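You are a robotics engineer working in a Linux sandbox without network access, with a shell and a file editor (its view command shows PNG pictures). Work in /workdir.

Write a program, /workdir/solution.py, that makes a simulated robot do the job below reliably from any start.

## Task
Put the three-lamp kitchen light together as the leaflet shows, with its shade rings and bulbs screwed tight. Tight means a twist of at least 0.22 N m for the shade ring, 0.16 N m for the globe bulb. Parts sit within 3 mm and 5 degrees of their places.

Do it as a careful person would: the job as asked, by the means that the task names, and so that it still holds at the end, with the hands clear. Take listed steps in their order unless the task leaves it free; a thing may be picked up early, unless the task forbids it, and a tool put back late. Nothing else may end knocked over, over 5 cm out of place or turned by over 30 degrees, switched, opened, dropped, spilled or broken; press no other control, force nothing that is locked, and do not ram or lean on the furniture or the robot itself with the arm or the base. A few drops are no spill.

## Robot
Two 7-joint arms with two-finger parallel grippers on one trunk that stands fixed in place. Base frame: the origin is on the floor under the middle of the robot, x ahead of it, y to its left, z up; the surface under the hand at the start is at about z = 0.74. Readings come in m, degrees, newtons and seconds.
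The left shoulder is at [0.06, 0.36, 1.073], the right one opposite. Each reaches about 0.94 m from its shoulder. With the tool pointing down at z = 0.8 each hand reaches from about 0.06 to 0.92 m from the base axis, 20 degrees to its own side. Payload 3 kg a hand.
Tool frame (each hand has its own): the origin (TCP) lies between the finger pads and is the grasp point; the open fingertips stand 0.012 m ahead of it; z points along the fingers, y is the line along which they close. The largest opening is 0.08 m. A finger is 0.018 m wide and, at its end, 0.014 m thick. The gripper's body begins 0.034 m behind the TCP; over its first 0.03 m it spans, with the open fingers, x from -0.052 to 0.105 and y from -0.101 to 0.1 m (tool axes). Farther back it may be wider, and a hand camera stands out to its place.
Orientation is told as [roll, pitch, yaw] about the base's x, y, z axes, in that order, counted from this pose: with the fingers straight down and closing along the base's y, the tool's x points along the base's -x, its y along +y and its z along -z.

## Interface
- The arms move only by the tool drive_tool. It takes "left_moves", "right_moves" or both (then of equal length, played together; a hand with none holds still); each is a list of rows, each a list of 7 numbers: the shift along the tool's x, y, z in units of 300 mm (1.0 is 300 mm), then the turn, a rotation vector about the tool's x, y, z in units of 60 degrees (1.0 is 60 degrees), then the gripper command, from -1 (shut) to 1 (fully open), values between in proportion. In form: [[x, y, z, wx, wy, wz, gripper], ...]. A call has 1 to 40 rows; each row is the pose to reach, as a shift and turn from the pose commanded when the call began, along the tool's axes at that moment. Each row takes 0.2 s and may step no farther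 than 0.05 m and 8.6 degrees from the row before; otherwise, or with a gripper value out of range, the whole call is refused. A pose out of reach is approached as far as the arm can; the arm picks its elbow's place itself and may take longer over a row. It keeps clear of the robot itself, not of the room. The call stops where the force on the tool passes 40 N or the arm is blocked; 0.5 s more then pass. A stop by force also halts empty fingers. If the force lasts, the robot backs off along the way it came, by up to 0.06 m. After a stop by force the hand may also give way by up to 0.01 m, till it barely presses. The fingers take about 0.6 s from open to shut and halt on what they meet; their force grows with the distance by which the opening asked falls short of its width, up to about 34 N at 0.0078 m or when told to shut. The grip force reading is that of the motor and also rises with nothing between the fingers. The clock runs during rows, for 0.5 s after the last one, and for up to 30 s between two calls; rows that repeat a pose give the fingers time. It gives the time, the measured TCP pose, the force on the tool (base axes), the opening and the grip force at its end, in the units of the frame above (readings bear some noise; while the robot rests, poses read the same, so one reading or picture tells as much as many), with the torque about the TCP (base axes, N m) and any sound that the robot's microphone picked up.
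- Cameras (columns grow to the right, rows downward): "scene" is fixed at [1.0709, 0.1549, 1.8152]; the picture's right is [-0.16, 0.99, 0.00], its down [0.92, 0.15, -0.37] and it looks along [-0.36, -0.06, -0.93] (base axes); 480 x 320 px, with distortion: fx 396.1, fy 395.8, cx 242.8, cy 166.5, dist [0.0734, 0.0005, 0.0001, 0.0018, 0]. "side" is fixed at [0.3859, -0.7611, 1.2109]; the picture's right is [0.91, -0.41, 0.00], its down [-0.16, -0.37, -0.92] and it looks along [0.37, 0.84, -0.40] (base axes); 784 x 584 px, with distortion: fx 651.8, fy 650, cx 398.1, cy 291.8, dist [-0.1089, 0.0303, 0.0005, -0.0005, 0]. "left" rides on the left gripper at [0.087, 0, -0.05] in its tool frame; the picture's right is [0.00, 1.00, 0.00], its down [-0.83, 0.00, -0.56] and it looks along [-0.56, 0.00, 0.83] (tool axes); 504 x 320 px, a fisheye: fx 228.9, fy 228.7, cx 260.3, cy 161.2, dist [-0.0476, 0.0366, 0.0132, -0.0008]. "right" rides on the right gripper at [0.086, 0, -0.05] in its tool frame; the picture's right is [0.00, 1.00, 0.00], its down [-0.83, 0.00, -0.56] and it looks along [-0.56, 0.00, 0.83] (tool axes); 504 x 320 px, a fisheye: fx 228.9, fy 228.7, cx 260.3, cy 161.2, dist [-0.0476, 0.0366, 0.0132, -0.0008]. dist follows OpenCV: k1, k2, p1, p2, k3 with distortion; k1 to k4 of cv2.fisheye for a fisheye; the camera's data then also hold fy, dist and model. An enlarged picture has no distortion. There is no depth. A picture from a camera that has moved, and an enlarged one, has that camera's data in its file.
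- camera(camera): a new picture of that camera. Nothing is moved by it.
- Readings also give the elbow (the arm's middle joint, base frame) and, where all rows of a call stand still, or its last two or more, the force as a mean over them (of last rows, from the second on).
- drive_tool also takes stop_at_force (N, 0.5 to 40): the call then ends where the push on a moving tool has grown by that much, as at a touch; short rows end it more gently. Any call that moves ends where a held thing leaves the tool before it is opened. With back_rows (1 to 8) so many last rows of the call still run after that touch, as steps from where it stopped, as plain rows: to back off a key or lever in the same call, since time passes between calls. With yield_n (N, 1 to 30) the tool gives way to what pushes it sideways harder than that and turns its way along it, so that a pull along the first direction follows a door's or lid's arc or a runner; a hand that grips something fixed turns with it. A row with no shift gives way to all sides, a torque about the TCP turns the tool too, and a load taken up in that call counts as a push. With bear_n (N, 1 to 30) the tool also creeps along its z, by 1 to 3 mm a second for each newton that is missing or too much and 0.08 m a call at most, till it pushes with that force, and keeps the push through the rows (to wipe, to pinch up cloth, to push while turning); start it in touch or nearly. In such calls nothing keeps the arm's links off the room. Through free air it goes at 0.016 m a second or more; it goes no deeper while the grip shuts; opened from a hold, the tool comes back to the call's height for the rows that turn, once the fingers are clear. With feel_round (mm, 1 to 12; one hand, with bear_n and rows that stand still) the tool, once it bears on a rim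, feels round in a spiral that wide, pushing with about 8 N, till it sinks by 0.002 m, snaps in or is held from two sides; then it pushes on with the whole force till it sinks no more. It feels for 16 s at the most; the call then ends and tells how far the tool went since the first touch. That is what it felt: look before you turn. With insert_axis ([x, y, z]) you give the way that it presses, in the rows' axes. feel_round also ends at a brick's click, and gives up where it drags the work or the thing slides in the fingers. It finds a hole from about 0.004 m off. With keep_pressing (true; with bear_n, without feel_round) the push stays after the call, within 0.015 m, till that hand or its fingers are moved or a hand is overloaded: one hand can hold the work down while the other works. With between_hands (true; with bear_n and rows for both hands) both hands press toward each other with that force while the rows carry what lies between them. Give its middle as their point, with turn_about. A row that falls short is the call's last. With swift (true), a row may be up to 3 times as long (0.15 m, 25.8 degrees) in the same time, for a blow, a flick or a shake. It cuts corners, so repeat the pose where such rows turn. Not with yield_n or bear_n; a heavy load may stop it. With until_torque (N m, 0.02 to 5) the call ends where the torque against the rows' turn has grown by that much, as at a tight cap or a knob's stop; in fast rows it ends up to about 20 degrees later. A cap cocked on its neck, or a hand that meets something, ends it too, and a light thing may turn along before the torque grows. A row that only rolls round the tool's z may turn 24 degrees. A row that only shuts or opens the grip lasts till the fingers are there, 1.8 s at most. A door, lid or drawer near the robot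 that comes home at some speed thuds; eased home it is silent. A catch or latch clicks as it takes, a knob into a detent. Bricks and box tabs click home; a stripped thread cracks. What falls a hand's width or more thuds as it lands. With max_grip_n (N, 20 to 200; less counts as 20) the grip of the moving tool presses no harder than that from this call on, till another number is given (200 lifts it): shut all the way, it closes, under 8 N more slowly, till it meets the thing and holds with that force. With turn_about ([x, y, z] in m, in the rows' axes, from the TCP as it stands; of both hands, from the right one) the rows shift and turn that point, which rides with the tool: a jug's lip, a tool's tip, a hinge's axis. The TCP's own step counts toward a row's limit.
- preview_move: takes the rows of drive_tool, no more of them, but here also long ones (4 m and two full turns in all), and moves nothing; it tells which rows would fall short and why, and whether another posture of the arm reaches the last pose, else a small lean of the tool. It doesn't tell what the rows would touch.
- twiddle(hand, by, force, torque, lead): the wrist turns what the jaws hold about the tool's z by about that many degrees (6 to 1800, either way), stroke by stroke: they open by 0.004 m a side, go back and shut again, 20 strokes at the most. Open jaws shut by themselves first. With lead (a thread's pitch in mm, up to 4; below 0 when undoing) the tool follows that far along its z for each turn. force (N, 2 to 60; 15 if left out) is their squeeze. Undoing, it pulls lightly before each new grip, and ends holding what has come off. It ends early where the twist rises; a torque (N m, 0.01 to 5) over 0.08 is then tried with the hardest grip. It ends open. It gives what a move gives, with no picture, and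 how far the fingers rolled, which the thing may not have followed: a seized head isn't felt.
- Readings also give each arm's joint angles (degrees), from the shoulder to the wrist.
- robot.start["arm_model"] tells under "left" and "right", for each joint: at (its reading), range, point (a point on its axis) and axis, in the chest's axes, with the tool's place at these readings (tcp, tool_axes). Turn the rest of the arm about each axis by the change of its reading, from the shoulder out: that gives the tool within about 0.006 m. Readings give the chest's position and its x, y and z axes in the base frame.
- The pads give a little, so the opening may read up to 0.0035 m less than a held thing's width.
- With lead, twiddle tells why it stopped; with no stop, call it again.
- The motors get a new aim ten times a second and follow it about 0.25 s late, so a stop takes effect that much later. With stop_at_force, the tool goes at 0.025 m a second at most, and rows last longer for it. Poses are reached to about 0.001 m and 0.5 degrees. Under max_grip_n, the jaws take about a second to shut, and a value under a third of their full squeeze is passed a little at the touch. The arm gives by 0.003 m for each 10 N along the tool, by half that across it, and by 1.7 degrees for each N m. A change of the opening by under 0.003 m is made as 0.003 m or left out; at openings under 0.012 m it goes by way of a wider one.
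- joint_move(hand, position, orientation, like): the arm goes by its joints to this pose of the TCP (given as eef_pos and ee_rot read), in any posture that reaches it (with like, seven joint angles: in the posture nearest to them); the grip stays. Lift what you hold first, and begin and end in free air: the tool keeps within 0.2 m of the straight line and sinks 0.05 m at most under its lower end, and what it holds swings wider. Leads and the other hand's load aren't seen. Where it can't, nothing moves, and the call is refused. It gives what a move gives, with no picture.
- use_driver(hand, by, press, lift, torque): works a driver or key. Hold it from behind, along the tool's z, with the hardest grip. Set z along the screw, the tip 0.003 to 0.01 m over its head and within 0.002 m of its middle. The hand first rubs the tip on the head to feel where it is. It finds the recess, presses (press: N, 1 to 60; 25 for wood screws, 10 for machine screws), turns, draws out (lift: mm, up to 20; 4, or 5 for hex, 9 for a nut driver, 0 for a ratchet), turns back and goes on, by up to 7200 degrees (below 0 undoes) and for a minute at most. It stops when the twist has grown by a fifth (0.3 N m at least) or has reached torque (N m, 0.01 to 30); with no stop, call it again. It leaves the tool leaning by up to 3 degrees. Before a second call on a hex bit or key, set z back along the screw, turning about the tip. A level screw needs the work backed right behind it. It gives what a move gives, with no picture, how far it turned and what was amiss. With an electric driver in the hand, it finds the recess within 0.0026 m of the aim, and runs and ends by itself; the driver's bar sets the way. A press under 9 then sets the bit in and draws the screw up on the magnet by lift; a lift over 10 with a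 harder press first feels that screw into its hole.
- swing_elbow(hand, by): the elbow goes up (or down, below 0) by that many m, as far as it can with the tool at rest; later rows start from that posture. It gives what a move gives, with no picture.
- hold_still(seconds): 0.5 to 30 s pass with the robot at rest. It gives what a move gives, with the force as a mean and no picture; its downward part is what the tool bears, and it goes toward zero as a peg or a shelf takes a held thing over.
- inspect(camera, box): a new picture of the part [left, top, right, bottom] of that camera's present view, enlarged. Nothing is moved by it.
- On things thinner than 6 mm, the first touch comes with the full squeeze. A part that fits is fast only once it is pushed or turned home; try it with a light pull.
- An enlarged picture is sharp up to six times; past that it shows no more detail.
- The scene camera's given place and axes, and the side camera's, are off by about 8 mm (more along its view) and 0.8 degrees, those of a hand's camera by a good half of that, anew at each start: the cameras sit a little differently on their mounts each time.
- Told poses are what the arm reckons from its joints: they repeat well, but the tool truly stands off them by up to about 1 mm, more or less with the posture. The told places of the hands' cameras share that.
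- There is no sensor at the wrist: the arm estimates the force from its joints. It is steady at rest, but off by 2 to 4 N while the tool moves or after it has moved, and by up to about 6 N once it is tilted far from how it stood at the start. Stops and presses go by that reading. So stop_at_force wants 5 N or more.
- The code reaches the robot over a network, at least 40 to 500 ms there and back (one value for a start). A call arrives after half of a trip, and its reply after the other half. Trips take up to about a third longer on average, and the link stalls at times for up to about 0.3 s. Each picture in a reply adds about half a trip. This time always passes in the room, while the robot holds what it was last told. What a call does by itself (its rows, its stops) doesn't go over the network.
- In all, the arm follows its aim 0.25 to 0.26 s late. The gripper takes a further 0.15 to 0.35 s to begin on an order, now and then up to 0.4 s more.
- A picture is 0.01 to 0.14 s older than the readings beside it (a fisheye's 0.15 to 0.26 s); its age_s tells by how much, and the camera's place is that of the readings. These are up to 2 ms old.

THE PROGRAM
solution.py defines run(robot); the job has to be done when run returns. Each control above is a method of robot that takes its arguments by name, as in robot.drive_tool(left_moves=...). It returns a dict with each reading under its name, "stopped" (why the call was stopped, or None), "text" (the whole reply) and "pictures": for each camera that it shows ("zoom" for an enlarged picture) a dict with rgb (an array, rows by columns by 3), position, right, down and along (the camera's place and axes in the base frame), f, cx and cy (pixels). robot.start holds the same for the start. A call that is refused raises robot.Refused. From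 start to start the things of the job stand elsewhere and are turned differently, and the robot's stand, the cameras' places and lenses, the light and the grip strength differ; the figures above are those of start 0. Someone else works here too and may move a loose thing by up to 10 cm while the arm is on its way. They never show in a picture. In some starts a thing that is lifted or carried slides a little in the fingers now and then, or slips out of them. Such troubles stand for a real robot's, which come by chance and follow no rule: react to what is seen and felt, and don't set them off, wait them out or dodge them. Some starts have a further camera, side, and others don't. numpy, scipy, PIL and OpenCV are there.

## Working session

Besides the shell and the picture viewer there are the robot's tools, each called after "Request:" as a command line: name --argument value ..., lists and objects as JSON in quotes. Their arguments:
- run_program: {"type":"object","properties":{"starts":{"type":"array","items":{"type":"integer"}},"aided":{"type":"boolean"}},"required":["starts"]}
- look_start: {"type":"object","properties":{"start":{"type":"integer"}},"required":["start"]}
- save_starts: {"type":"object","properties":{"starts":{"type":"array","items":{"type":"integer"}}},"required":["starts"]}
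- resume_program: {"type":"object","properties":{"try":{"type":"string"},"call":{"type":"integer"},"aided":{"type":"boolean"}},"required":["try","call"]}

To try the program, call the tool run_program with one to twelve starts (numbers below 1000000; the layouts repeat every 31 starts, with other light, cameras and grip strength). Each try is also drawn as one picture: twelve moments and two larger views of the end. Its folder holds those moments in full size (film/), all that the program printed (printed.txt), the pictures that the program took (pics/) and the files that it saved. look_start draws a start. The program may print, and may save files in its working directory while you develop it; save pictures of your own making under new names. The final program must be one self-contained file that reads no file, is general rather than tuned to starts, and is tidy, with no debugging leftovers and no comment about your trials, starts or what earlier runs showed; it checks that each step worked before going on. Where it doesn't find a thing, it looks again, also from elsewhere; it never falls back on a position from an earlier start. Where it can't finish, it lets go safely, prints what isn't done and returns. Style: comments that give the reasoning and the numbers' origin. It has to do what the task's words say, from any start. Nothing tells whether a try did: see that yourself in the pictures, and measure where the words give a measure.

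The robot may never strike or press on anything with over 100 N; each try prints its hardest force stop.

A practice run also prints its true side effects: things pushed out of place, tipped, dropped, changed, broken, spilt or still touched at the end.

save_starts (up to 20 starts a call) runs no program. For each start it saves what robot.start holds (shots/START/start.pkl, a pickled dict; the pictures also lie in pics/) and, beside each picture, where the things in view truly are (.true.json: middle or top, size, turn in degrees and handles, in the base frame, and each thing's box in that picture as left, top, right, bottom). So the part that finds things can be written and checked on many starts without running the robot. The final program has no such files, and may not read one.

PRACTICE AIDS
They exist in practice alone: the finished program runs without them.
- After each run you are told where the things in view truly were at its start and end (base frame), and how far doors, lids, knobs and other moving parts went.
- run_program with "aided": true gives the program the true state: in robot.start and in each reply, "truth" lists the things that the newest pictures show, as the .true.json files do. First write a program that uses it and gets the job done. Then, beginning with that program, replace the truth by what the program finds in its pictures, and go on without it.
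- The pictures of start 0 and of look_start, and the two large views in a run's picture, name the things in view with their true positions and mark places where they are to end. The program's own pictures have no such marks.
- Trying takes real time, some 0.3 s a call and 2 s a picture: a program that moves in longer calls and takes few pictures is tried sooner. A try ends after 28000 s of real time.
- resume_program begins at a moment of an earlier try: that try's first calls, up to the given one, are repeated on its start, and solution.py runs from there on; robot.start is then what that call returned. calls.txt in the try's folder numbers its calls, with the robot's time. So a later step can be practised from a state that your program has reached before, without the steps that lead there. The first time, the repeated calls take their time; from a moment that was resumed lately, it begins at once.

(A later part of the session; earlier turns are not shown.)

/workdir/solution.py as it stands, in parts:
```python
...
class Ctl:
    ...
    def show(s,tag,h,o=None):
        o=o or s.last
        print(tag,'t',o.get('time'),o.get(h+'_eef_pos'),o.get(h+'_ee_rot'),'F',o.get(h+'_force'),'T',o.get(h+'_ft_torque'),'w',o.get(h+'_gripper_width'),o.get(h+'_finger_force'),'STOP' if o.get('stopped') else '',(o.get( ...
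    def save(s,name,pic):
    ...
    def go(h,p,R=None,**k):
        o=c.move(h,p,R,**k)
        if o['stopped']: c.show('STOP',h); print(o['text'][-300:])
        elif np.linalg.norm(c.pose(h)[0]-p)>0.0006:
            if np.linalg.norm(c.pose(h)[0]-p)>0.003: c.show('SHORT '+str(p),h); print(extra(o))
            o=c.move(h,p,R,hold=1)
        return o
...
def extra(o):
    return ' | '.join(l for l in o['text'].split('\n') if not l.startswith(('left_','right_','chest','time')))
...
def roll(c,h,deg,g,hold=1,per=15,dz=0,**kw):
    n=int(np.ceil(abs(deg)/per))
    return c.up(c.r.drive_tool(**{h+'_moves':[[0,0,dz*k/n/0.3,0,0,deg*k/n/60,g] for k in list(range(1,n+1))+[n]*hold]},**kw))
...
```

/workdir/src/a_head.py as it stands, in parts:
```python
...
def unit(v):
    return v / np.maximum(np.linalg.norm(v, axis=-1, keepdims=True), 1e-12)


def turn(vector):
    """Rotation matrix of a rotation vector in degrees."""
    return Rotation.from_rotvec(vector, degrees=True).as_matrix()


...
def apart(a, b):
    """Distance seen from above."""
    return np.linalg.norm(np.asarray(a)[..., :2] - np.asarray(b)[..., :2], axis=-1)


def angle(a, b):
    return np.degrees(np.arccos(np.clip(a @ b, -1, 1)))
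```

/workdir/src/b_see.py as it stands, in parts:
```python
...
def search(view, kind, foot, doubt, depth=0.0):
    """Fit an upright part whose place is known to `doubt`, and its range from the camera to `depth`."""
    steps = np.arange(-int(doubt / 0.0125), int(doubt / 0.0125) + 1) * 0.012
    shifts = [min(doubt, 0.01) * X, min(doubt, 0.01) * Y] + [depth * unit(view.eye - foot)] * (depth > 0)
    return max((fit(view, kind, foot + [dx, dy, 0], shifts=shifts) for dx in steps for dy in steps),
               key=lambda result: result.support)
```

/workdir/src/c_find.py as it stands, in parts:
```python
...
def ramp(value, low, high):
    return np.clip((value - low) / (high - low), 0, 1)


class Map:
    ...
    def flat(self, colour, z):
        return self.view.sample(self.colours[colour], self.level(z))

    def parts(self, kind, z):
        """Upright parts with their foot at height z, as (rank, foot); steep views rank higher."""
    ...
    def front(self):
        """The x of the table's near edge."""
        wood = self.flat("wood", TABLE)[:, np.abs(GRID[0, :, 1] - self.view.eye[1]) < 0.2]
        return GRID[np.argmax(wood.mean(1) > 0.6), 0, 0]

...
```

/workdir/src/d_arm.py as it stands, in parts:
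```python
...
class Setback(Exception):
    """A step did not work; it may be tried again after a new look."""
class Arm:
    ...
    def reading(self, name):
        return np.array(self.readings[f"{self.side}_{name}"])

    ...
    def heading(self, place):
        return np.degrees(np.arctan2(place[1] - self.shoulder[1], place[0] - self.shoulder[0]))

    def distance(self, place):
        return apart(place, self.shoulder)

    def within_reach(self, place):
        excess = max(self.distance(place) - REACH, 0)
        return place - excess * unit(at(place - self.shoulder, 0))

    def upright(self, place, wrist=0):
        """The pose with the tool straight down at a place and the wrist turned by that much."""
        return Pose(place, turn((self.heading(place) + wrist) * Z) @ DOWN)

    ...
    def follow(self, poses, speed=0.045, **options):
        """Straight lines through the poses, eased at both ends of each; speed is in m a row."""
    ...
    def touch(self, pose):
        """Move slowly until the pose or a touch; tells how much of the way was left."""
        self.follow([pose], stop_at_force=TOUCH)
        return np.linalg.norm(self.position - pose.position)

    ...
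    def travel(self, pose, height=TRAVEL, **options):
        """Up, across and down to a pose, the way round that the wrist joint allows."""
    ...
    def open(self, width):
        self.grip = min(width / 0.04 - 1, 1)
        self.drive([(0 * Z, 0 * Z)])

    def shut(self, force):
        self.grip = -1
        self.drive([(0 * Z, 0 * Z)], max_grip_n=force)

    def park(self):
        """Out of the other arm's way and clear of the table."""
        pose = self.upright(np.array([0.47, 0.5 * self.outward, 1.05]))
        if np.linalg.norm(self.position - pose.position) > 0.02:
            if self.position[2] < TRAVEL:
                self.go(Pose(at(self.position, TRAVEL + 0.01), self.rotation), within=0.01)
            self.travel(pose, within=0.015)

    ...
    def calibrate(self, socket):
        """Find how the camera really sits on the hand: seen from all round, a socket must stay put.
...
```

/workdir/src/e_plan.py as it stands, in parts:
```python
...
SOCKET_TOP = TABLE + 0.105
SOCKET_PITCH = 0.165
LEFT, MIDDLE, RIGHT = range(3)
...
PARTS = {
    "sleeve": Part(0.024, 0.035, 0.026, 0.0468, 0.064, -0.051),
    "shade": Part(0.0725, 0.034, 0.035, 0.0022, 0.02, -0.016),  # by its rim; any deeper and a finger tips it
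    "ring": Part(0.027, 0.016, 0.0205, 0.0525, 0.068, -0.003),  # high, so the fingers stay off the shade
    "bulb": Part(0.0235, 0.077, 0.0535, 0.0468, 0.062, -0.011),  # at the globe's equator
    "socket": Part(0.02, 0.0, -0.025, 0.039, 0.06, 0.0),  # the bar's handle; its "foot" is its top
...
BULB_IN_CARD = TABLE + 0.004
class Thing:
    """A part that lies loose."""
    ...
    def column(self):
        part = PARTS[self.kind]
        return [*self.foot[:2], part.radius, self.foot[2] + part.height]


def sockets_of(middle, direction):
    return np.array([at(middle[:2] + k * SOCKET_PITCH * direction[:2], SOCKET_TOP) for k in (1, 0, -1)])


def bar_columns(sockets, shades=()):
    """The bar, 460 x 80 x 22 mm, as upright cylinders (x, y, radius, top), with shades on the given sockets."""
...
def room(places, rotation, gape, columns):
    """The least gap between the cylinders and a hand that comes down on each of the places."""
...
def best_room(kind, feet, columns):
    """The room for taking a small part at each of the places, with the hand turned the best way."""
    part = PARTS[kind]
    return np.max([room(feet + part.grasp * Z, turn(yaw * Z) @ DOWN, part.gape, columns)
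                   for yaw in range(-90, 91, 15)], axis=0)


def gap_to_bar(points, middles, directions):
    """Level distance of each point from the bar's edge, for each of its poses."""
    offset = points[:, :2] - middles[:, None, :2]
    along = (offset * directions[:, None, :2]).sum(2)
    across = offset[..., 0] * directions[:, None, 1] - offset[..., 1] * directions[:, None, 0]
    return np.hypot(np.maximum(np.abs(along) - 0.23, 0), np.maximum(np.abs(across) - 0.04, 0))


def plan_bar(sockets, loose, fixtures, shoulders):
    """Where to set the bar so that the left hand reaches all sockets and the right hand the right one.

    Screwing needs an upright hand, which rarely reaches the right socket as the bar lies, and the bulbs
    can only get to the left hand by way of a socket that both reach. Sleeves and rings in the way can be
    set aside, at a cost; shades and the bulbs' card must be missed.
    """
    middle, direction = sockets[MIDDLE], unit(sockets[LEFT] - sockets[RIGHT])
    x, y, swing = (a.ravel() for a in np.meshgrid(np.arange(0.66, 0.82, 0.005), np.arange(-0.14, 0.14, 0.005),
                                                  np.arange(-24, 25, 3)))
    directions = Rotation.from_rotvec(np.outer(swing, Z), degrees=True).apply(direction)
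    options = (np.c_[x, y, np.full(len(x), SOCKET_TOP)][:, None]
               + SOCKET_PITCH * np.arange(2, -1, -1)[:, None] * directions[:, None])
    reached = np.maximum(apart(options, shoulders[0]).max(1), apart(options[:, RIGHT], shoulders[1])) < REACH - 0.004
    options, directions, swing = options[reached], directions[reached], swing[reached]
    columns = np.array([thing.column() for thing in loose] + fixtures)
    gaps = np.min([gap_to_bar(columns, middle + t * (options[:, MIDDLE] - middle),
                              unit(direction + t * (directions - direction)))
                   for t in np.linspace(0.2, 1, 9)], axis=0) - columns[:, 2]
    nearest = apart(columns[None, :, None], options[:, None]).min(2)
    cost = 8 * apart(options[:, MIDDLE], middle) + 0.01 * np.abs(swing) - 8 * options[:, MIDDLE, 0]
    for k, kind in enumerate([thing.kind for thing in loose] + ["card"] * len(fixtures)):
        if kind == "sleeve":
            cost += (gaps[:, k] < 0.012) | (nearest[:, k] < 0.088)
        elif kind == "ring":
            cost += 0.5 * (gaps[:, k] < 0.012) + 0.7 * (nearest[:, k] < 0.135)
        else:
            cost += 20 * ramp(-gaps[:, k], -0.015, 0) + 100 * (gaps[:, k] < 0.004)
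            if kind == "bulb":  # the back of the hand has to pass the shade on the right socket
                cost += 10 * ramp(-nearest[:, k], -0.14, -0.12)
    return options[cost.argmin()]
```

View /workdir/tmp/m.png

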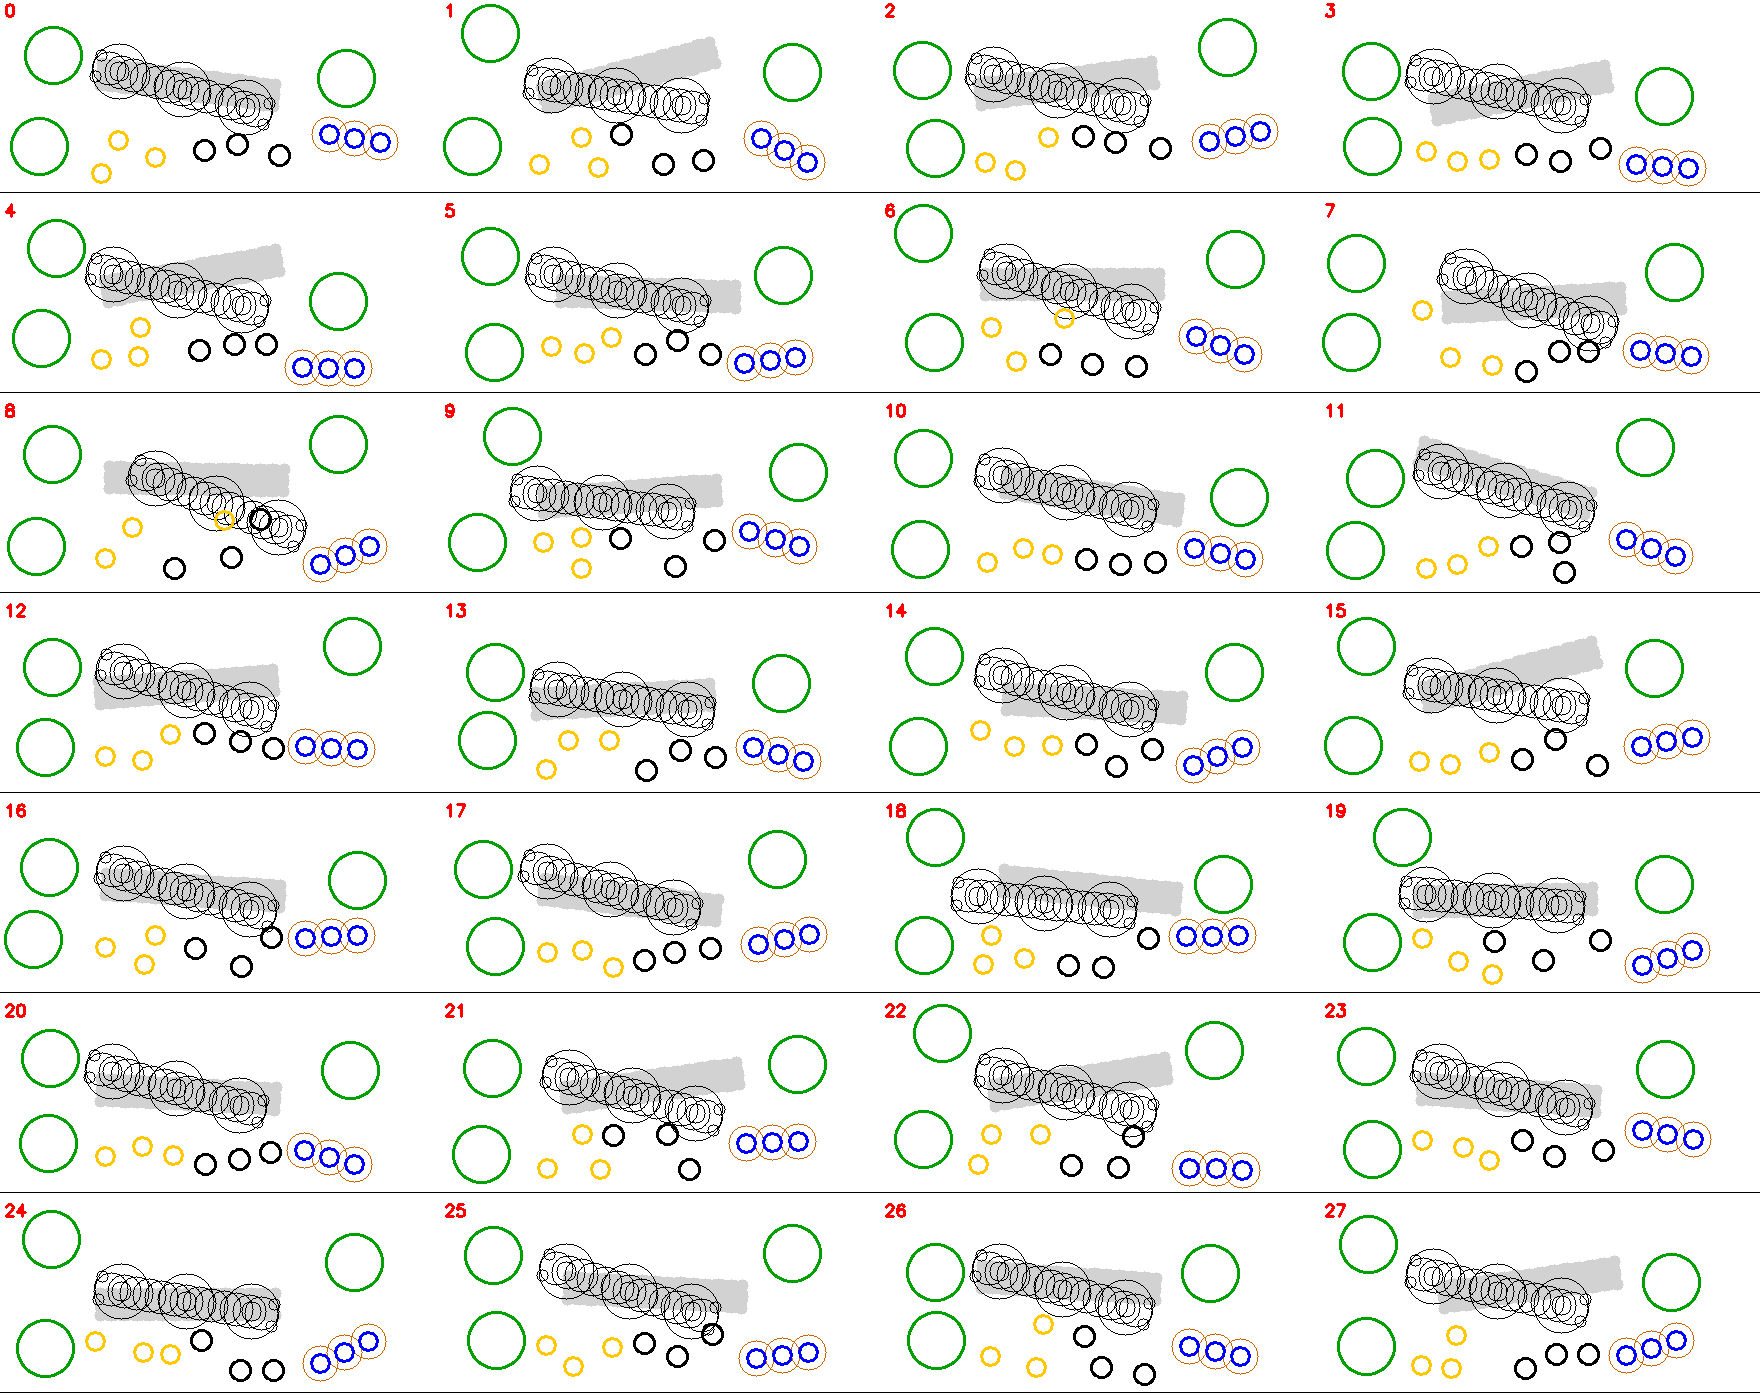

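```bash
cd /workdir && python3 - <<'EOF'
s=open('src/e_plan.py').read()
s=s.replace("def plan_bar(sockets, loose, fixtures, shoulders):","def plan_bar(sockets, loose, fixtures, strange, shoulders):")
s=s.replace('''    return options[cost.argmin()]
''','''    for end in (LEFT, MIDDLE, RIGHT):  # the turning hand needs 0.11 m round a socket
        cost += 10 * ramp(-lookup(strange, options[:, end]), -0.11, -0.07)
    return options[cost.argmin()]
''')
s=s.replace('''def gap_to_bar(''','''def lookup(table_map, places):
    cells = np.clip(np.rint((places[..., :2] - GRID[0, 0]) / CELL).astype(int), 0, np.array(table_map.shape) - 1)
    return table_map[cells[..., 0], cells[..., 1]]


def swept_gaps(points, sockets, options):
    """The least distance of each point from the bar while it moves to each of the optional places."""
    steps = [sockets + t * (options - sockets) for t in np.linspace(0.2, 1, 9)]
    return np.min([gap_to_bar(points, s[:, MIDDLE], unit(s[:, LEFT] - s[:, RIGHT])) for s in steps], axis=0)


def gap_to_bar(''')
s=s.replace('''    gaps = np.min([gap_to_bar(columns, middle + t * (options[:, MIDDLE] - middle),
                              unit(direction + t * (directions - direction)))
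                   for t in np.linspace(0.2, 1, 9)], axis=0) - columns[:, 2]
''','''    gaps = swept_gaps(columns, sockets, options) - columns[:, 2]
''').replace("options, directions, swing = options[reached], directions[reached], swing[reached]","options, swing = options[reached], swing[reached]")
open('src/e_plan.py','w').write(s)
EOF
cat > src/f_job.py <<'EOF'

# ---------------------------------------------------------------- the job

STEPS = ("sleeve", "shade", "ring", "bulb")
# pitch in m; home: the foot against the socket's top when it is tight; twist: N m asked for.
Thread = namedtuple("Thread", "pitch home twist")
THREADS = {"ring": Thread(0.003, -0.014, 0.22), "bulb": Thread(0.0036, -0.022, 0.16)}
Held = namedtuple("Held", "kind foot axis")  # in the tool's axes
GENTLE, HARD = 22, 200  # N of grip


class Job:
    def __init__(self, robot):
        readings = dict(robot.start)
        self.left, self.right = Arm(robot, "left", readings), Arm(robot, "right", readings)
        self.sockets = None
        self.loose = []
        self.card = []
        self.front = self.strange = None
        self.done = {kind: set() for kind in STEPS}

    # ---- knowing where things are

    def use(self, arm):
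        (self.right if arm is self.left else self.left).park()
        if not arm.calibrated:
            if self.sockets is None:
                self.sockets = self.bar_in_view(arm)
            arm.calibrate(self.sockets[arm.distance(self.sockets).argmin()])
        return arm

    def overview(self, arm, x, y):
        arm.grip = 1
        arm.travel(arm.upright(arm.within_reach(np.array([x, y, OVERVIEW])), -arm.heading([x, y])), within=0.001)
        return Map(arm.look())

    def bar_in_view(self, arm):
        for x, y in [(0.68, 0.12), (0.72, 0.25), (0.62, -0.05)]:
            found = self.overview(arm, x, y).bar()
            if found:
                return sockets_of(*found)
        raise Setback("the bar is not to be seen")

    def locate_bar(self):
        arm = self.use(self.left)
        fits = [search(arm.look(socket, 0.05), "socket", socket, 0.015) for socket in self.bar_in_view(arm)]
        sockets = np.array([result.foot for result in fits])
        if np.abs(apart(sockets[1:], sockets[:-1]) - SOCKET_PITCH).max() > 0.004:
            raise Setback("the sockets are not clear to see")
        self.sockets = sockets

    def survey(self, places=((0.68, 0.12), (0.68, 0.4), (0.62, -0.16))):
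        """Look over the table for all parts that are not on the light yet."""
        arm = self.use(self.left)
        maps = [self.overview(arm, x, y) for x, y in places]
        self.loose = []
        for kind in ("shade", "sleeve", "ring", "bulb"):
            z = BULB_IN_CARD if kind == "bulb" else TABLE
            wanted = len(self.loose) + 3 - len(self.done[kind])
            for _, foot in sorted((seen for m in maps for seen in m.parts(kind, z)), key=lambda seen: -seen[0]):
                taken = np.array(bar_columns(self.sockets) + [thing.column() for thing in self.loose])
                if len(self.loose) < wanted and np.all(apart(taken, foot) > taken[:, 2] + PARTS[kind].radius - 0.015):
                    self.loose.append(Thing(kind, foot))
        if not self.card:  # 200 x 64 x 24 mm, under the three bulbs
            self.card = [[*thing.foot[:2], 0.046, TABLE + 0.024] for thing in self.loose if thing.kind == "bulb"]
        if self.strange is None:
            self.front = max(m.front() for m in maps)
            known = np.max([m.flat("wood", TABLE) for m in maps], axis=0) > 0.5
            for x, y, radius, top in self.columns():  # with what each hides behind it
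                known |= apart(GRID, [x, y]) < radius + 0.01 + min(top - TABLE, 0.04)
            other = cv2.morphologyEx((~known & (GRID[..., 0] > self.front + 0.03)).astype(np.uint8),
                                     cv2.MORPH_OPEN, np.ones((11, 11)))
            self.strange = cv2.distanceTransform(1 - other, cv2.DIST_L2, 5) * CELL

    def columns(self, without=None, sockets=None, shades=None):
        """All that stands on the table, now or with the bar elsewhere or with more shades on it."""
        sockets = self.sockets if sockets is None else sockets
        return (bar_columns(sockets, self.done["shade"] if shades is None else shades) + self.card
                + [[*sockets[k, :2], PARTS["bulb"].radius, SOCKET_TOP + 0.055] for k in self.done["bulb"]]
                + [thing.column() for thing in self.loose if thing is not without])

    def hand_pose(self, arm, kind, foot, columns):
        """How to hold a part that stands at a place: with room for the hand, and leaning only to reach."""
        part, best = PARTS[kind], (np.inf, None)
        rim = -arm.outward * part.radius if kind == "shade" else 0
        natural = -arm.outward * 90 if kind == "shade" else 0
        columns = [c for c in columns if apart(c, foot) > 0.01]
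        for wrist in np.arange(arm.wrist_range[0] + 15, arm.wrist_range[1] - 5, 6):
            rotation = arm.upright(foot, wrist).rotation
            place = foot + part.grasp * Z + rim * rotation[:, 1]
            lean = np.degrees(max(arm.distance(place) - REACH, 0) / 0.19)  # the wrist is 0.21 m behind the TCP
            rotation = turn(lean * unit(np.cross(place - arm.shoulder, Z))) @ rotation
            gap = room(place, rotation, part.gape, columns)
            cost = -min(gap, 0.02) / 0.005 + 0.3 * lean + abs(wrist - natural) / 60
            if cost < best[0] and gap > 0 and lean < 25:
                best = (cost, Pose(place, rotation))
        if best[1] is None:
            raise Setback(f"the {arm.side} hand has no room at the {kind}")
        return best[1]

    # ---- single moves

    def take(self, arm, thing):
        """Grip a part where it stands."""
        kind, part = thing.kind, PARTS[thing.kind]
        self.use(arm)
        pose = self.hand_pose(arm, kind, thing.foot, self.columns(thing))
        hover = max(thing.foot[2] + part.height + 0.03, TABLE + 0.07)
        arm.grip = part.gape / 0.04 - 1
        arm.travel(Pose(at(pose.position, hover), pose.rotation), within=0.0006)
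        # This last look comes only now, because someone may have moved the part meanwhile.
        found = search(arm.look(thing.foot + 0.6 * part.height * Z, part.radius + 0.025), kind, thing.foot, 0.012)
        if found.support < 0.45:
            raise Setback(f"the {kind} is no longer where it was")
        pose = Pose(pose.position + found.foot - thing.foot, pose.rotation)
        thing.foot = found.foot
        if apart(pose.position, arm.position) > 0.002:
            arm.go(Pose(at(pose.position, hover), pose.rotation))
        if arm.touch(pose) > 0.003:
            raise Setback(f"the fingers met something beside the {kind}")
        arm.shut(GENTLE if kind == "bulb" else HARD)
        if thing in self.loose:
            self.loose.remove(thing)
        self.check_hold(arm, kind)
        return Held(kind, arm.rotation.T @ (thing.foot - arm.position), arm.rotation.T @ thing.axis)

    @staticmethod
    def check_hold(arm, kind):
        if abs(arm.width - PARTS[kind].width) > (0.0015 if kind == "shade" else 0.004):
            raise Setback(f"the {kind} is not in the fingers (opening {arm.width / MM:.1f} mm)")

    def bring(self, arm, held, foot, peek=0.0):
        """Carry a part to above a place; gives the picture there and how the part now lies in the hand."""
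        kind = held.kind
        pose = self.hand_pose(arm, kind, foot, self.columns())
        arm.travel(Pose(at(pose.position - peek * pose.rotation[:, 0], TRAVEL), pose.rotation), within=0.0006)
        self.check_hold(arm, kind)
        position, rotation = arm.position, arm.rotation
        x, y, z = rotation.T
        view = arm.look(position + rotation @ held.foot, 0.1) if kind == "shade" else arm.look(position + 0.026 * z, 0.06)
        # The pads fix the part along y; it can slide between them and swivel about y, and a shade droops.
        found = fit(view, kind, position + rotation @ held.foot, rotation @ held.axis, [0.006 * x, 0.001 * y, 0.008 * z],
                    [10 * y, (6 if kind == "shade" else 1.5) * x], pivot=position)
        if found.support < 0.4:
            raise Setback(f"the {kind} has slid far in the fingers")
        return view, Held(kind, rotation.T @ (found.foot - position), rotation.T @ found.axis)

    @staticmethod
    def setting(arm, held, foot):
        """The hand's pose for the held part to stand upright at a place."""
        rotation = turn(np.degrees(np.cross(-arm.rotation[:, 2], Z))) @ arm.rotation
        lean = np.degrees(np.cross(rotation @ held.axis, Z))
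        if np.linalg.norm(lean) > 1.5:  # less is within the error of the fit
            rotation = turn(lean) @ rotation
        return Pose(foot - rotation @ held.foot, rotation)

    def put_down(self, arm, held, spot):
        _, held = self.bring(arm, held, spot)
        pose = self.setting(arm, held, spot)
        arm.go(Pose(at(pose.position, TRAVEL), pose.rotation), Pose(pose.position + 0.02 * Z, pose.rotation))
        if arm.touch(pose) > 0.004:
            raise Setback(f"the {held.kind} did not get down to the table")
        arm.open(PARTS[held.kind].gape)
        self.loose.append(Thing(held.kind, spot))
        return self.loose[-1]

    def put_on(self, arm, held, k):
        """Lower the held part over or into a socket and let go of it there."""
        kind, part = held.kind, PARTS[held.kind]
        for _ in range(4):
            # A shade hides the socket under it, so the hand first stops to one side.
            view, held = self.bring(arm, held, self.sockets[k] + part.seat * Z, 0.075 if kind == "shade" else 0)
            if kind == "shade":
                view = arm.look(self.sockets[k], 0.04)
            socket = search(view, "socket", self.sockets[k], 0.006)
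            if socket.support < 0.5:
                socket = search(arm.look(self.sockets[k], 0.05), "socket", self.sockets[k], 0.025)
            if socket.support < 0.5:
                raise Setback("the socket is not where it was")
            self.sockets[k] = socket.foot
            pose = self.setting(arm, held, socket.foot + part.seat * Z)
            arm.go(Pose(at(pose.position, TRAVEL), pose.rotation),
                   Pose(pose.position + (0.008 - part.seat) * Z, pose.rotation), within=0.0005)
            if arm.touch(pose) < 0.002:
                self.check_hold(arm, kind)
                arm.open(part.gape)
                return
        raise Setback(f"the {kind} does not go on")

    def check_seat(self, arm, kind, k, seat, play):
        """Rise off a part and see that it sits at that height on its socket, centred and level."""
        part, foot = PARTS[kind], self.sockets[k] + seat * Z
        arm.go(Pose(at(arm.position, max(foot[2] + part.height, SOCKET_TOP) + 0.04), arm.rotation), within=0.0006)
        found = fit(arm.look(foot + 0.6 * part.height * Z, part.radius + 0.025), kind, foot, Z,
                    [0.003 * X, 0.003 * Y, 0.008 * Z], [4 * X, 4 * Y])
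        if found.support < 0.35 or apart(found.foot, foot) > 0.004 or found.foot[2] - foot[2] > play:
            raise Setback(f"the {kind} does not sit right")

    def screw(self, arm, kind, k):
        """Screw a part down in strokes of the wrist until it takes the twist asked for."""
        part, thread, socket = PARTS[kind], THREADS[kind], self.sockets[k]
        level = part.seat
        for _ in range(9):
            place = socket + (max(level, thread.home + 0.0015) + part.grasp) * Z
            if np.linalg.norm(arm.position - place) > 0.002 or angle(arm.rotation[:, 2], -Z) > 1:
                arm.go(arm.upright(place, arm.wrist), within=0.001)
            arm.roll(arm.wrist - arm.wrist_range[1], arm.position[2] - place[2])
            if apart(arm.position, place) > 0.0006:
                arm.go(Pose(place, arm.rotation), within=0.0006)
            arm.shut(GENTLE)
            self.check_hold(arm, kind)
            start = arm.wrist
            stroke = start - arm.wrist_range[0] - 15
            sink = np.clip(level - thread.home - 0.0015, 0, thread.pitch * stroke / 360)
            stopped = arm.roll(stroke, sink, step=20, until_torque=0.3)
            level -= thread.pitch * (start - arm.wrist) / 360
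            if not stopped and level > thread.home + 0.001:
                arm.open(part.gape)
                continue
            # The arm's own friction is in the torque reading, but stays in it when the fingers open.
            arm.roll(15, step=5, rest=3)
            loaded = arm.reading("ft_torque")[2]
            arm.open(part.gape)
            if loaded - arm.reading("ft_torque")[2] > thread.twist + 0.08:
                self.check_seat(arm, kind, k, thread.home, 0.002)
                return
        raise Setback(f"the {kind} does not come tight")

    # ---- making room

    def free_spot(self, thing, arms, sockets, shades):
        """A place to set a part aside that the arms reach and where it can be taken up again later."""
        spots = np.c_[GRID[::5, ::5].reshape(-1, 2), np.full(GRID[::5, ::5, 0].size, TABLE)]
        radius = PARTS[thing.kind].radius
        spots = spots[(spots[:, 0] > self.front + radius + 0.015) & (lookup(self.strange, spots) > radius + 0.07)]
        for arm in arms:
            spots = spots[arm.distance(spots) < REACH - 0.01]
        columns = np.array(self.columns(thing) + self.columns(thing, sockets, shades))
        gap = np.minimum((apart(spots[:, None], columns) - columns[:, 2]).min(1),
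                         swept_gaps(spots, self.sockets, sockets[None])[0]) - radius
        spots, gap = spots[gap > 0.015], gap[gap > 0.015]
        cost = apart(spots, thing.foot) + 10 * np.maximum(0.035 - gap, 0)
        if thing.kind != "shade":
            cost += ramp(-best_room(thing.kind, spots, columns), -0.012, -0.004) * 2
        if thing.kind == "ring":
            cost += ramp(-best_room("ring", spots, bar_columns(sockets, range(3))), -0.012, -0.006) * 0.4
        if not len(cost):
            raise Setback(f"there is no free place for the {thing.kind}")
        return spots[cost.argmin()]

    def set_aside(self, thing, sockets, shades, then=None):
        arm = self.left if self.left.distance(thing.foot) < max(self.right.distance(thing.foot), REACH) else self.right
        spot = self.free_spot(thing, [arm, then or self.left], sockets, shades)
        return self.put_down(arm, self.take(arm, thing), spot)

    def place_bar(self):
        """Lift the bar by its middle socket to where both hands can work on it."""
        for _ in range(3):
            if max(self.left.distance(self.sockets).max(), self.right.distance(self.sockets[RIGHT])) < REACH + 0.003:
                return
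            goal = plan_bar(self.sockets, self.loose, self.card, self.strange, [self.left.shoulder, self.right.shoulder])
            for thing in [thing for thing in self.loose if thing.kind in ("sleeve", "ring")]:
                if (swept_gaps(thing.foot[None], self.sockets, goal[None])[0, 0] < PARTS[thing.kind].radius + 0.008
                        or best_room(thing.kind, thing.foot, bar_columns(goal)) < 0.005):
                    self.set_aside(thing, goal, ())
            arm, handle = self.left, Thing("socket", self.sockets[MIDDLE])
            self.take(arm, handle)
            before, after = (unit(s[LEFT] - s[RIGHT]) for s in (self.sockets, goal))
            start = Pose(arm.position, arm.rotation)
            end = Pose(start.position + goal[MIDDLE] - handle.foot,
                       turn(np.degrees(np.arcsin(np.cross(before, after)))) @ start.rotation)
            lift = 0.013 * Z  # its 15 N pull the arm down by 5 mm of this
            stopped = arm.follow([Pose(start.position + lift, start.rotation), Pose(end.position + lift, end.rotation), end],
                                 speed=0.015)
            if stopped:
                raise Setback(f"moving the bar was stopped: {stopped}")
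            arm.open(PARTS["socket"].gape)
            self.locate_bar()
        raise Setback("the bar does not get within reach")

    def free_rings(self):
        """Rings that would end under a shade's rim could not be taken, so they move out first."""
        for thing in sorted((thing for thing in self.loose if thing.kind == "ring"), key=lambda thing: thing.foot[0]):
            if best_room("ring", thing.foot, bar_columns(self.sockets, range(3)) + self.card) < 0.006:
                self.set_aside(thing, self.sockets, range(3))

    # ---- the leaflet's steps

    def next_part(self, kind):
        things = [thing for thing in self.loose if thing.kind == kind]
        if not things:
            raise Setback(f"no {kind} is to be seen")
        return min(things, key=lambda thing: (-thing.foot[2], thing.foot[1]))

    def install(self, kind, k):
        thing = self.next_part(kind)
        rim = PARTS[kind].radius if kind == "shade" else 0
        arm = self.left
        if k == RIGHT and self.left.distance(thing.foot) - rim > REACH:
            arm = self.right
        elif self.left.distance(thing.foot) - rim > max(REACH + 0.02, self.right.distance(thing.foot) - rim) or (
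                kind == "bulb" and self.left.distance(thing.foot) > REACH + 0.005):
            if kind == "bulb":  # it cannot stand on the table, so the right socket holds it for the left hand
                self.put_on(self.right, self.take(self.right, thing), RIGHT)
                thing = Thing(kind, self.sockets[RIGHT] + PARTS[kind].seat * Z)
                self.loose.append(thing)
            else:
                thing = self.set_aside(thing, self.sockets, self.done["shade"])
        self.put_on(arm, self.take(arm, thing), k)
        if kind in THREADS:
            self.screw(arm, kind, k)
        else:
            self.check_seat(arm, kind, k, PARTS[kind].seat, 0.003)
        self.done[kind].add(k)

    def let_go(self):
        for arm in (self.left, self.right):
            if arm.grip < 0:
                arm.open(min(arm.width + 0.016, 0.08))

    def insist(self, step, *arguments):
        """Do a step; after a setback, see afresh where everything is and try again."""
        for attempt in range(4):
            try:
                if attempt:
                    self.let_go()
                    if not self.done["shade"]:
                        self.locate_bar()
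                    self.survey()
                return step(*arguments)
            except Setback as setback:
                print(f"Setback: {setback}")
        raise Setback("a step failed four times")

    def assemble(self):
        self.insist(self.locate_bar)
        self.insist(self.survey)
        self.insist(self.place_bar)
        for kind in STEPS:
            if kind == "shade":
                self.insist(self.free_rings)
            for k in (LEFT, MIDDLE, RIGHT) if kind == "bulb" else (RIGHT, MIDDLE, LEFT):
                self.insist(self.install, kind, k)


def run(robot):
    job = Job(robot)
    try:
        job.assemble()
    except (Setback, robot.Refused) as trouble:
        print(f"Giving up: {trouble}")
    job.let_go()
    job.left.park()
    job.right.park()
    print({kind: sorted(done) for kind, done in job.done.items()})
EOF
cat > dev/tail.py <<'EOF'


# ======== DEV ONLY: logging against the truth ========
import pickle as _pk, traceback as _tb, builtins as _b
_S={'truth':[], 'fits':[], 'n':0, 'job':None, 'views':{}}
_LOG=open('log.txt','w')
def _f(v,k=1,n=1): return '['+' '.join(f'{x*k:.{n}f}' for x in np.ravel(v))+']'
def _t(): return _S['job'].left.readings['time'] if _S['job'] else 0
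def log(*a): _b.print(f'{_t():6.1f}',*a,file=_LOG,flush=True)
def print(*a): log('PRINT',*a); _b.print(f'{_t():.0f}',*[str(x)[:150] for x in a])
_N={'sleeve':'brass sleeve','ring':'shade ring','shade':'barn shade','bulb':'globe bulb'}
def _near(kind,foot,axis=Z):
    if kind=='socket':
        L=[t for t in _S['truth'] if t['name'].startswith('three')]
        if not L: return ''
        a=np.radians(L[0]['yaw']); P=sockets_of(np.array(L[0]['centre']),np.array([np.cos(a),np.sin(a)]))
        return 'dT'+_f(min((foot-p for p in P),key=np.linalg.norm),1e3)
    L=[t for t in _S['truth'] if t['name']==_N[kind]]
    if not L: return ''
    c=foot+axis*PARTS[kind].height/2; t=min(L,key=lambda t:np.linalg.norm(c-t['centre']))
    return 'dT'+_f(c-t['centre'],1e3)+f" tilt {t['tilt']}"
class _R:
    def __init__(s,r): s.r=r; s.start=r.start; s.Refused=r.Refused
    def __getattr__(s,name):
        def call(**k):
            o=getattr(s.r,name)(**k); _S['n']+=1
            if 'truth' in o and o.get('pictures'): _S['truth']=o['truth']
            if name=='drive_tool':
                h='left' if 'left_moves' in k else 'right'
                ex=' | '.join(l for l in o['text'].split('\n') if ('heard' in l or 'short' in l or 'reach' in l))[:200]
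                log(f"  c{_S['n']} {h[0]} n{len(k[h+'_moves'])}",{a:b for a,b in k.items() if 'moves' not in a} or '',_f(o[h+'_eef_pos'],1e3),_f(o[h+'_ee_rot']),'j7',o[h+'_joint angles'][6],'F',_f(o[h+'_force']),'Tz',o[h+'_ft_torque'][2],'w',round(o[h+'_gripper_width']*1e3,1),o[h+'_finger_force'],('STOP '+o['stopped'][:140]) if o['stopped'] else '',ex)
            return o
        return call
_look=Arm.look
def look(s,*a):
    v=_look(s,*a); v.n=_S['n']; _S['views'][v.n]=dict(lens={k:x for k,x in v.lens.items() if k!='rgb'},eye=v.eye,axes=v.axes,side=s.side,pos=s.position,rot=s.rotation,truth=_S['truth'],t=_t()); return v
Arm.look=look
_depth=[0]
def _wrapfit(fn,tag):
    def w(view,kind,*a,**k):
        _depth[0]+=1; r=fn(view,kind,*a,**k); _depth[0]-=1
        if not _depth[0]:
            _S['fits'].append((tag,view.n,kind,a,k,tuple(r),_tb.extract_stack()[-2].name))
            log(f' {tag} {kind} v{view.n} {_tb.extract_stack()[-2].name} sup {r.support:.2f} d',_f(r.foot-a[0],1e3),'ax',_f(r.axis[:2],57.3),_near(kind,r.foot,r.axis))
        return r
    return w
fit=_wrapfit(fit,'fit'); search=_wrapfit(search,'search')
def _wrap(cls,name,after=None):
    fn=getattr(cls,name)
    def w(s,*a,**k):
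        log('>',name,*[getattr(x,'side',None) or (x.kind+_f(x.foot,1e3,0) if hasattr(x,'kind') else _f(x,1e3,0) if isinstance(x,np.ndarray) else x) for x in a])
        r=fn(s,*a,**k)
        if after: after(s,r)
        return r
    setattr(cls,name,w)
for _n in('install','take','put_on','put_down','screw','set_aside','place_bar','free_rings'): _wrap(Job,_n)
_wrap(Job,'survey',lambda s,r:[log('  ',t.kind,_f(t.foot,1e3,0),_f(t.axis,1,2)) for t in s.loose]+[log('   front',s.front)])
_wrap(Job,'locate_bar',lambda s,r:log('   sockets',_f(s.sockets[:,:2],1e3)))
_wrap(Arm,'calibrate',lambda s,r:log('   mount',_f(s.mount,1e3),_f(s.mount_turn,1,2)))
_init=Job.__init__
def _i(s,r): _init(s,r); _S['job']=s
Job.__init__=_i
_run=run
def run(robot):
    try: _run(_R(robot))
    except Exception: print('EXC'); _b.print(_tb.format_exc()[-900:]); log(_tb.format_exc())
    finally: _pk.dump({k:_S[k] for k in('fits','views')},open('dbg.pkl','wb'))
EOF
cat > dev/build.sh <<'EOF'
#!/bin/bash
# usage: dev/build.sh [dev] [extra file]
cd /workdir; cat src/[a-z]_*.py > solution.py
[ "$1" = dev ] && cat dev/tail.py >> solution.py
[ -n "$2" ] && cat $2 >> solution.py
python3 -m py_compile solution.py && wc -l solution.py
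EOF
chmod +x dev/build.sh
cat > tmp/x.py <<'EOF'
def _asm(self):
    self.insist(self.locate_bar); self.insist(self.survey); self.insist(self.place_bar)
    self.insist(self.install,'sleeve',RIGHT)
Job.assemble=_asm
EOF
dev/build.sh dev tmp/x.py
```

```text
1035 solution.py
```

Request:
run_program --starts '[1,8]' --aided true

```text
start 1: the program ran to its end; ended at 118 s after 61 calls; force stops 0; side effects: none; picture: runs/012_start1/film.png
truly, at the start (base frame, m): three-lamp light bar middle [0.831, 0.129, 0.793], turned -75.0 degrees; brass sleeve middle [0.61, 0.352, 0.757], turned -105.0 degrees; barn shade middle [0.654, 0.519, 0.757], turned -108.0 degrees; brass sleeve middle [0.677, 0.246, 0.757], turned -75.0 degrees; barn shade middle [0.935, 0.474, 0.757], turned -99.0 degrees; brass sleeve middle [0.602, 0.203, 0.757], turned -79.0 degrees; barn shade middle [0.839, -0.28, 0.757], turned -101.0 degrees; shade ring middle [0.684, 0.145, 0.748], turned -96.0 degrees; globe bulb middle [0.675, -0.204, 0.783], turned -118.0 degrees; shade ring middle [0.61, 0.041, 0.748], turned -52.0 degrees; globe bulb middle [0.645, -0.261, 0.783], turned -118.0 degrees; shade ring middle [0.619, -0.06, 0.748], turned -100.0 degrees; globe bulb middle [0.615, -0.319, 0.783], turned -118.0 degrees; bulb holder card middle [0.645, -0.261, 0.752], turned -118.0 degrees
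truly, at the end (base frame, m): three-lamp light bar middle [0.782, 0.158, 0.793], turned -99.0 degrees; brass sleeve middle [0.61, 0.352, 0.757], turned -105.0 degrees; barn shade middle [0.654, 0.519, 0.757], turned -108.0 degrees; brass sleeve middle [0.677, 0.246, 0.757], turned -75.0 degrees; barn shade middle [0.935, 0.474, 0.757], turned -99.0 degrees; brass sleeve middle [0.756, -0.005, 0.812], turned -91.0 degrees; barn shade middle [0.839, -0.28, 0.757], turned -101.0 degrees; shade ring middle [0.684, 0.145, 0.748], turned -96.0 degrees; globe bulb middle [0.675, -0.204, 0.783], turned -118.0 degrees; shade ring middle [0.61, 0.041, 0.748], turned -52.0 degrees; globe bulb middle [0.645, -0.261, 0.783], turned -118.0 degrees; shade ring middle [0.619, -0.06, 0.748], turned -100.0 degrees; globe bulb middle [0.615, -0.319, 0.783], turned -118.0 degrees; bulb holder card middle [0.645, -0.261, 0.752], turned -118.0 degrees
118 {'sleeve': [2], 'shade': [], 'ring': [], 'bulb': []}

start 8: the program ran to its end; ended at 100 s after 63 calls; force stops 0; side effects: none; picture: runs/012_start8/film.png
truly, at the start (base frame, m): three-lamp light bar middle [0.822, 0.108, 0.793], turned -91.0 degrees; brass sleeve middle [0.623, 0.337, 0.757], turned -120.0 degrees; barn shade middle [0.655, 0.508, 0.757], turned -79.0 degrees; brass sleeve middle [0.702, 0.268, 0.757], turned -76.0 degrees; barn shade middle [0.883, 0.468, 0.757], turned -79.0 degrees; brass sleeve middle [0.72, 0.039, 0.757], turned -56.0 degrees; barn shade middle [0.909, -0.246, 0.757], turned -82.0 degrees; shade ring middle [0.6, 0.164, 0.748], turned -82.0 degrees; globe bulb middle [0.609, -0.202, 0.783], turned -70.0 degrees; shade ring middle [0.627, 0.021, 0.748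], turned -96.0 degrees; globe bulb middle [0.631, -0.263, 0.783], turned -70.0 degrees; shade ring middle [0.721, -0.05, 0.748], turned -125.0 degrees; globe bulb middle [0.653, -0.324, 0.783], turned -70.0 degrees; bulb holder card middle [0.631, -0.263, 0.752], turned -70.0 degrees
truly, at the end (base frame, m): three-lamp light bar middle [0.822, 0.108, 0.793], turned -91.0 degrees; brass sleeve middle [0.623, 0.337, 0.757], turned -120.0 degrees; barn shade middle [0.655, 0.508, 0.757], turned -79.0 degrees; brass sleeve middle [0.702, 0.268, 0.757], turned -76.0 degrees; barn shade middle [0.883, 0.468, 0.757], turned -79.0 degrees; brass sleeve middle [0.72, 0.039, 0.757], turned -56.0 degrees; barn shade middle [0.909, -0.246, 0.757], turned -82.0 degrees; shade ring middle [0.6, 0.164, 0.748], turned -82.0 degrees; globe bulb middle [0.609, -0.202, 0.783], turned -70.0 degrees; shade ring middle [0.627, 0.021, 0.748], turned -96.0 degrees; globe bulb middle [0.631, -0.263, 0.783], turned -70.0 degrees; shade ring middle [0.721, -0.05, 0.748], turned -125.0 degrees; globe bulb middle [0.653, -0.324, 0.783], turned -70.0 degrees; bulb holder card middle [0.631, -0.263, 0.752], turned -70.0 degrees
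30 Setback: the left camera's views of the socket disagree
52 Setback: the left camera's views of the socket disagree
73 Setback: the left camera's views of the socket disagree
95 Setback: the left camera's views of the socket disagree
95 Giving up: a step failed four times
100 {'sleeve': [], 'shade': [], 'ring': [], 'bulb': []}
```

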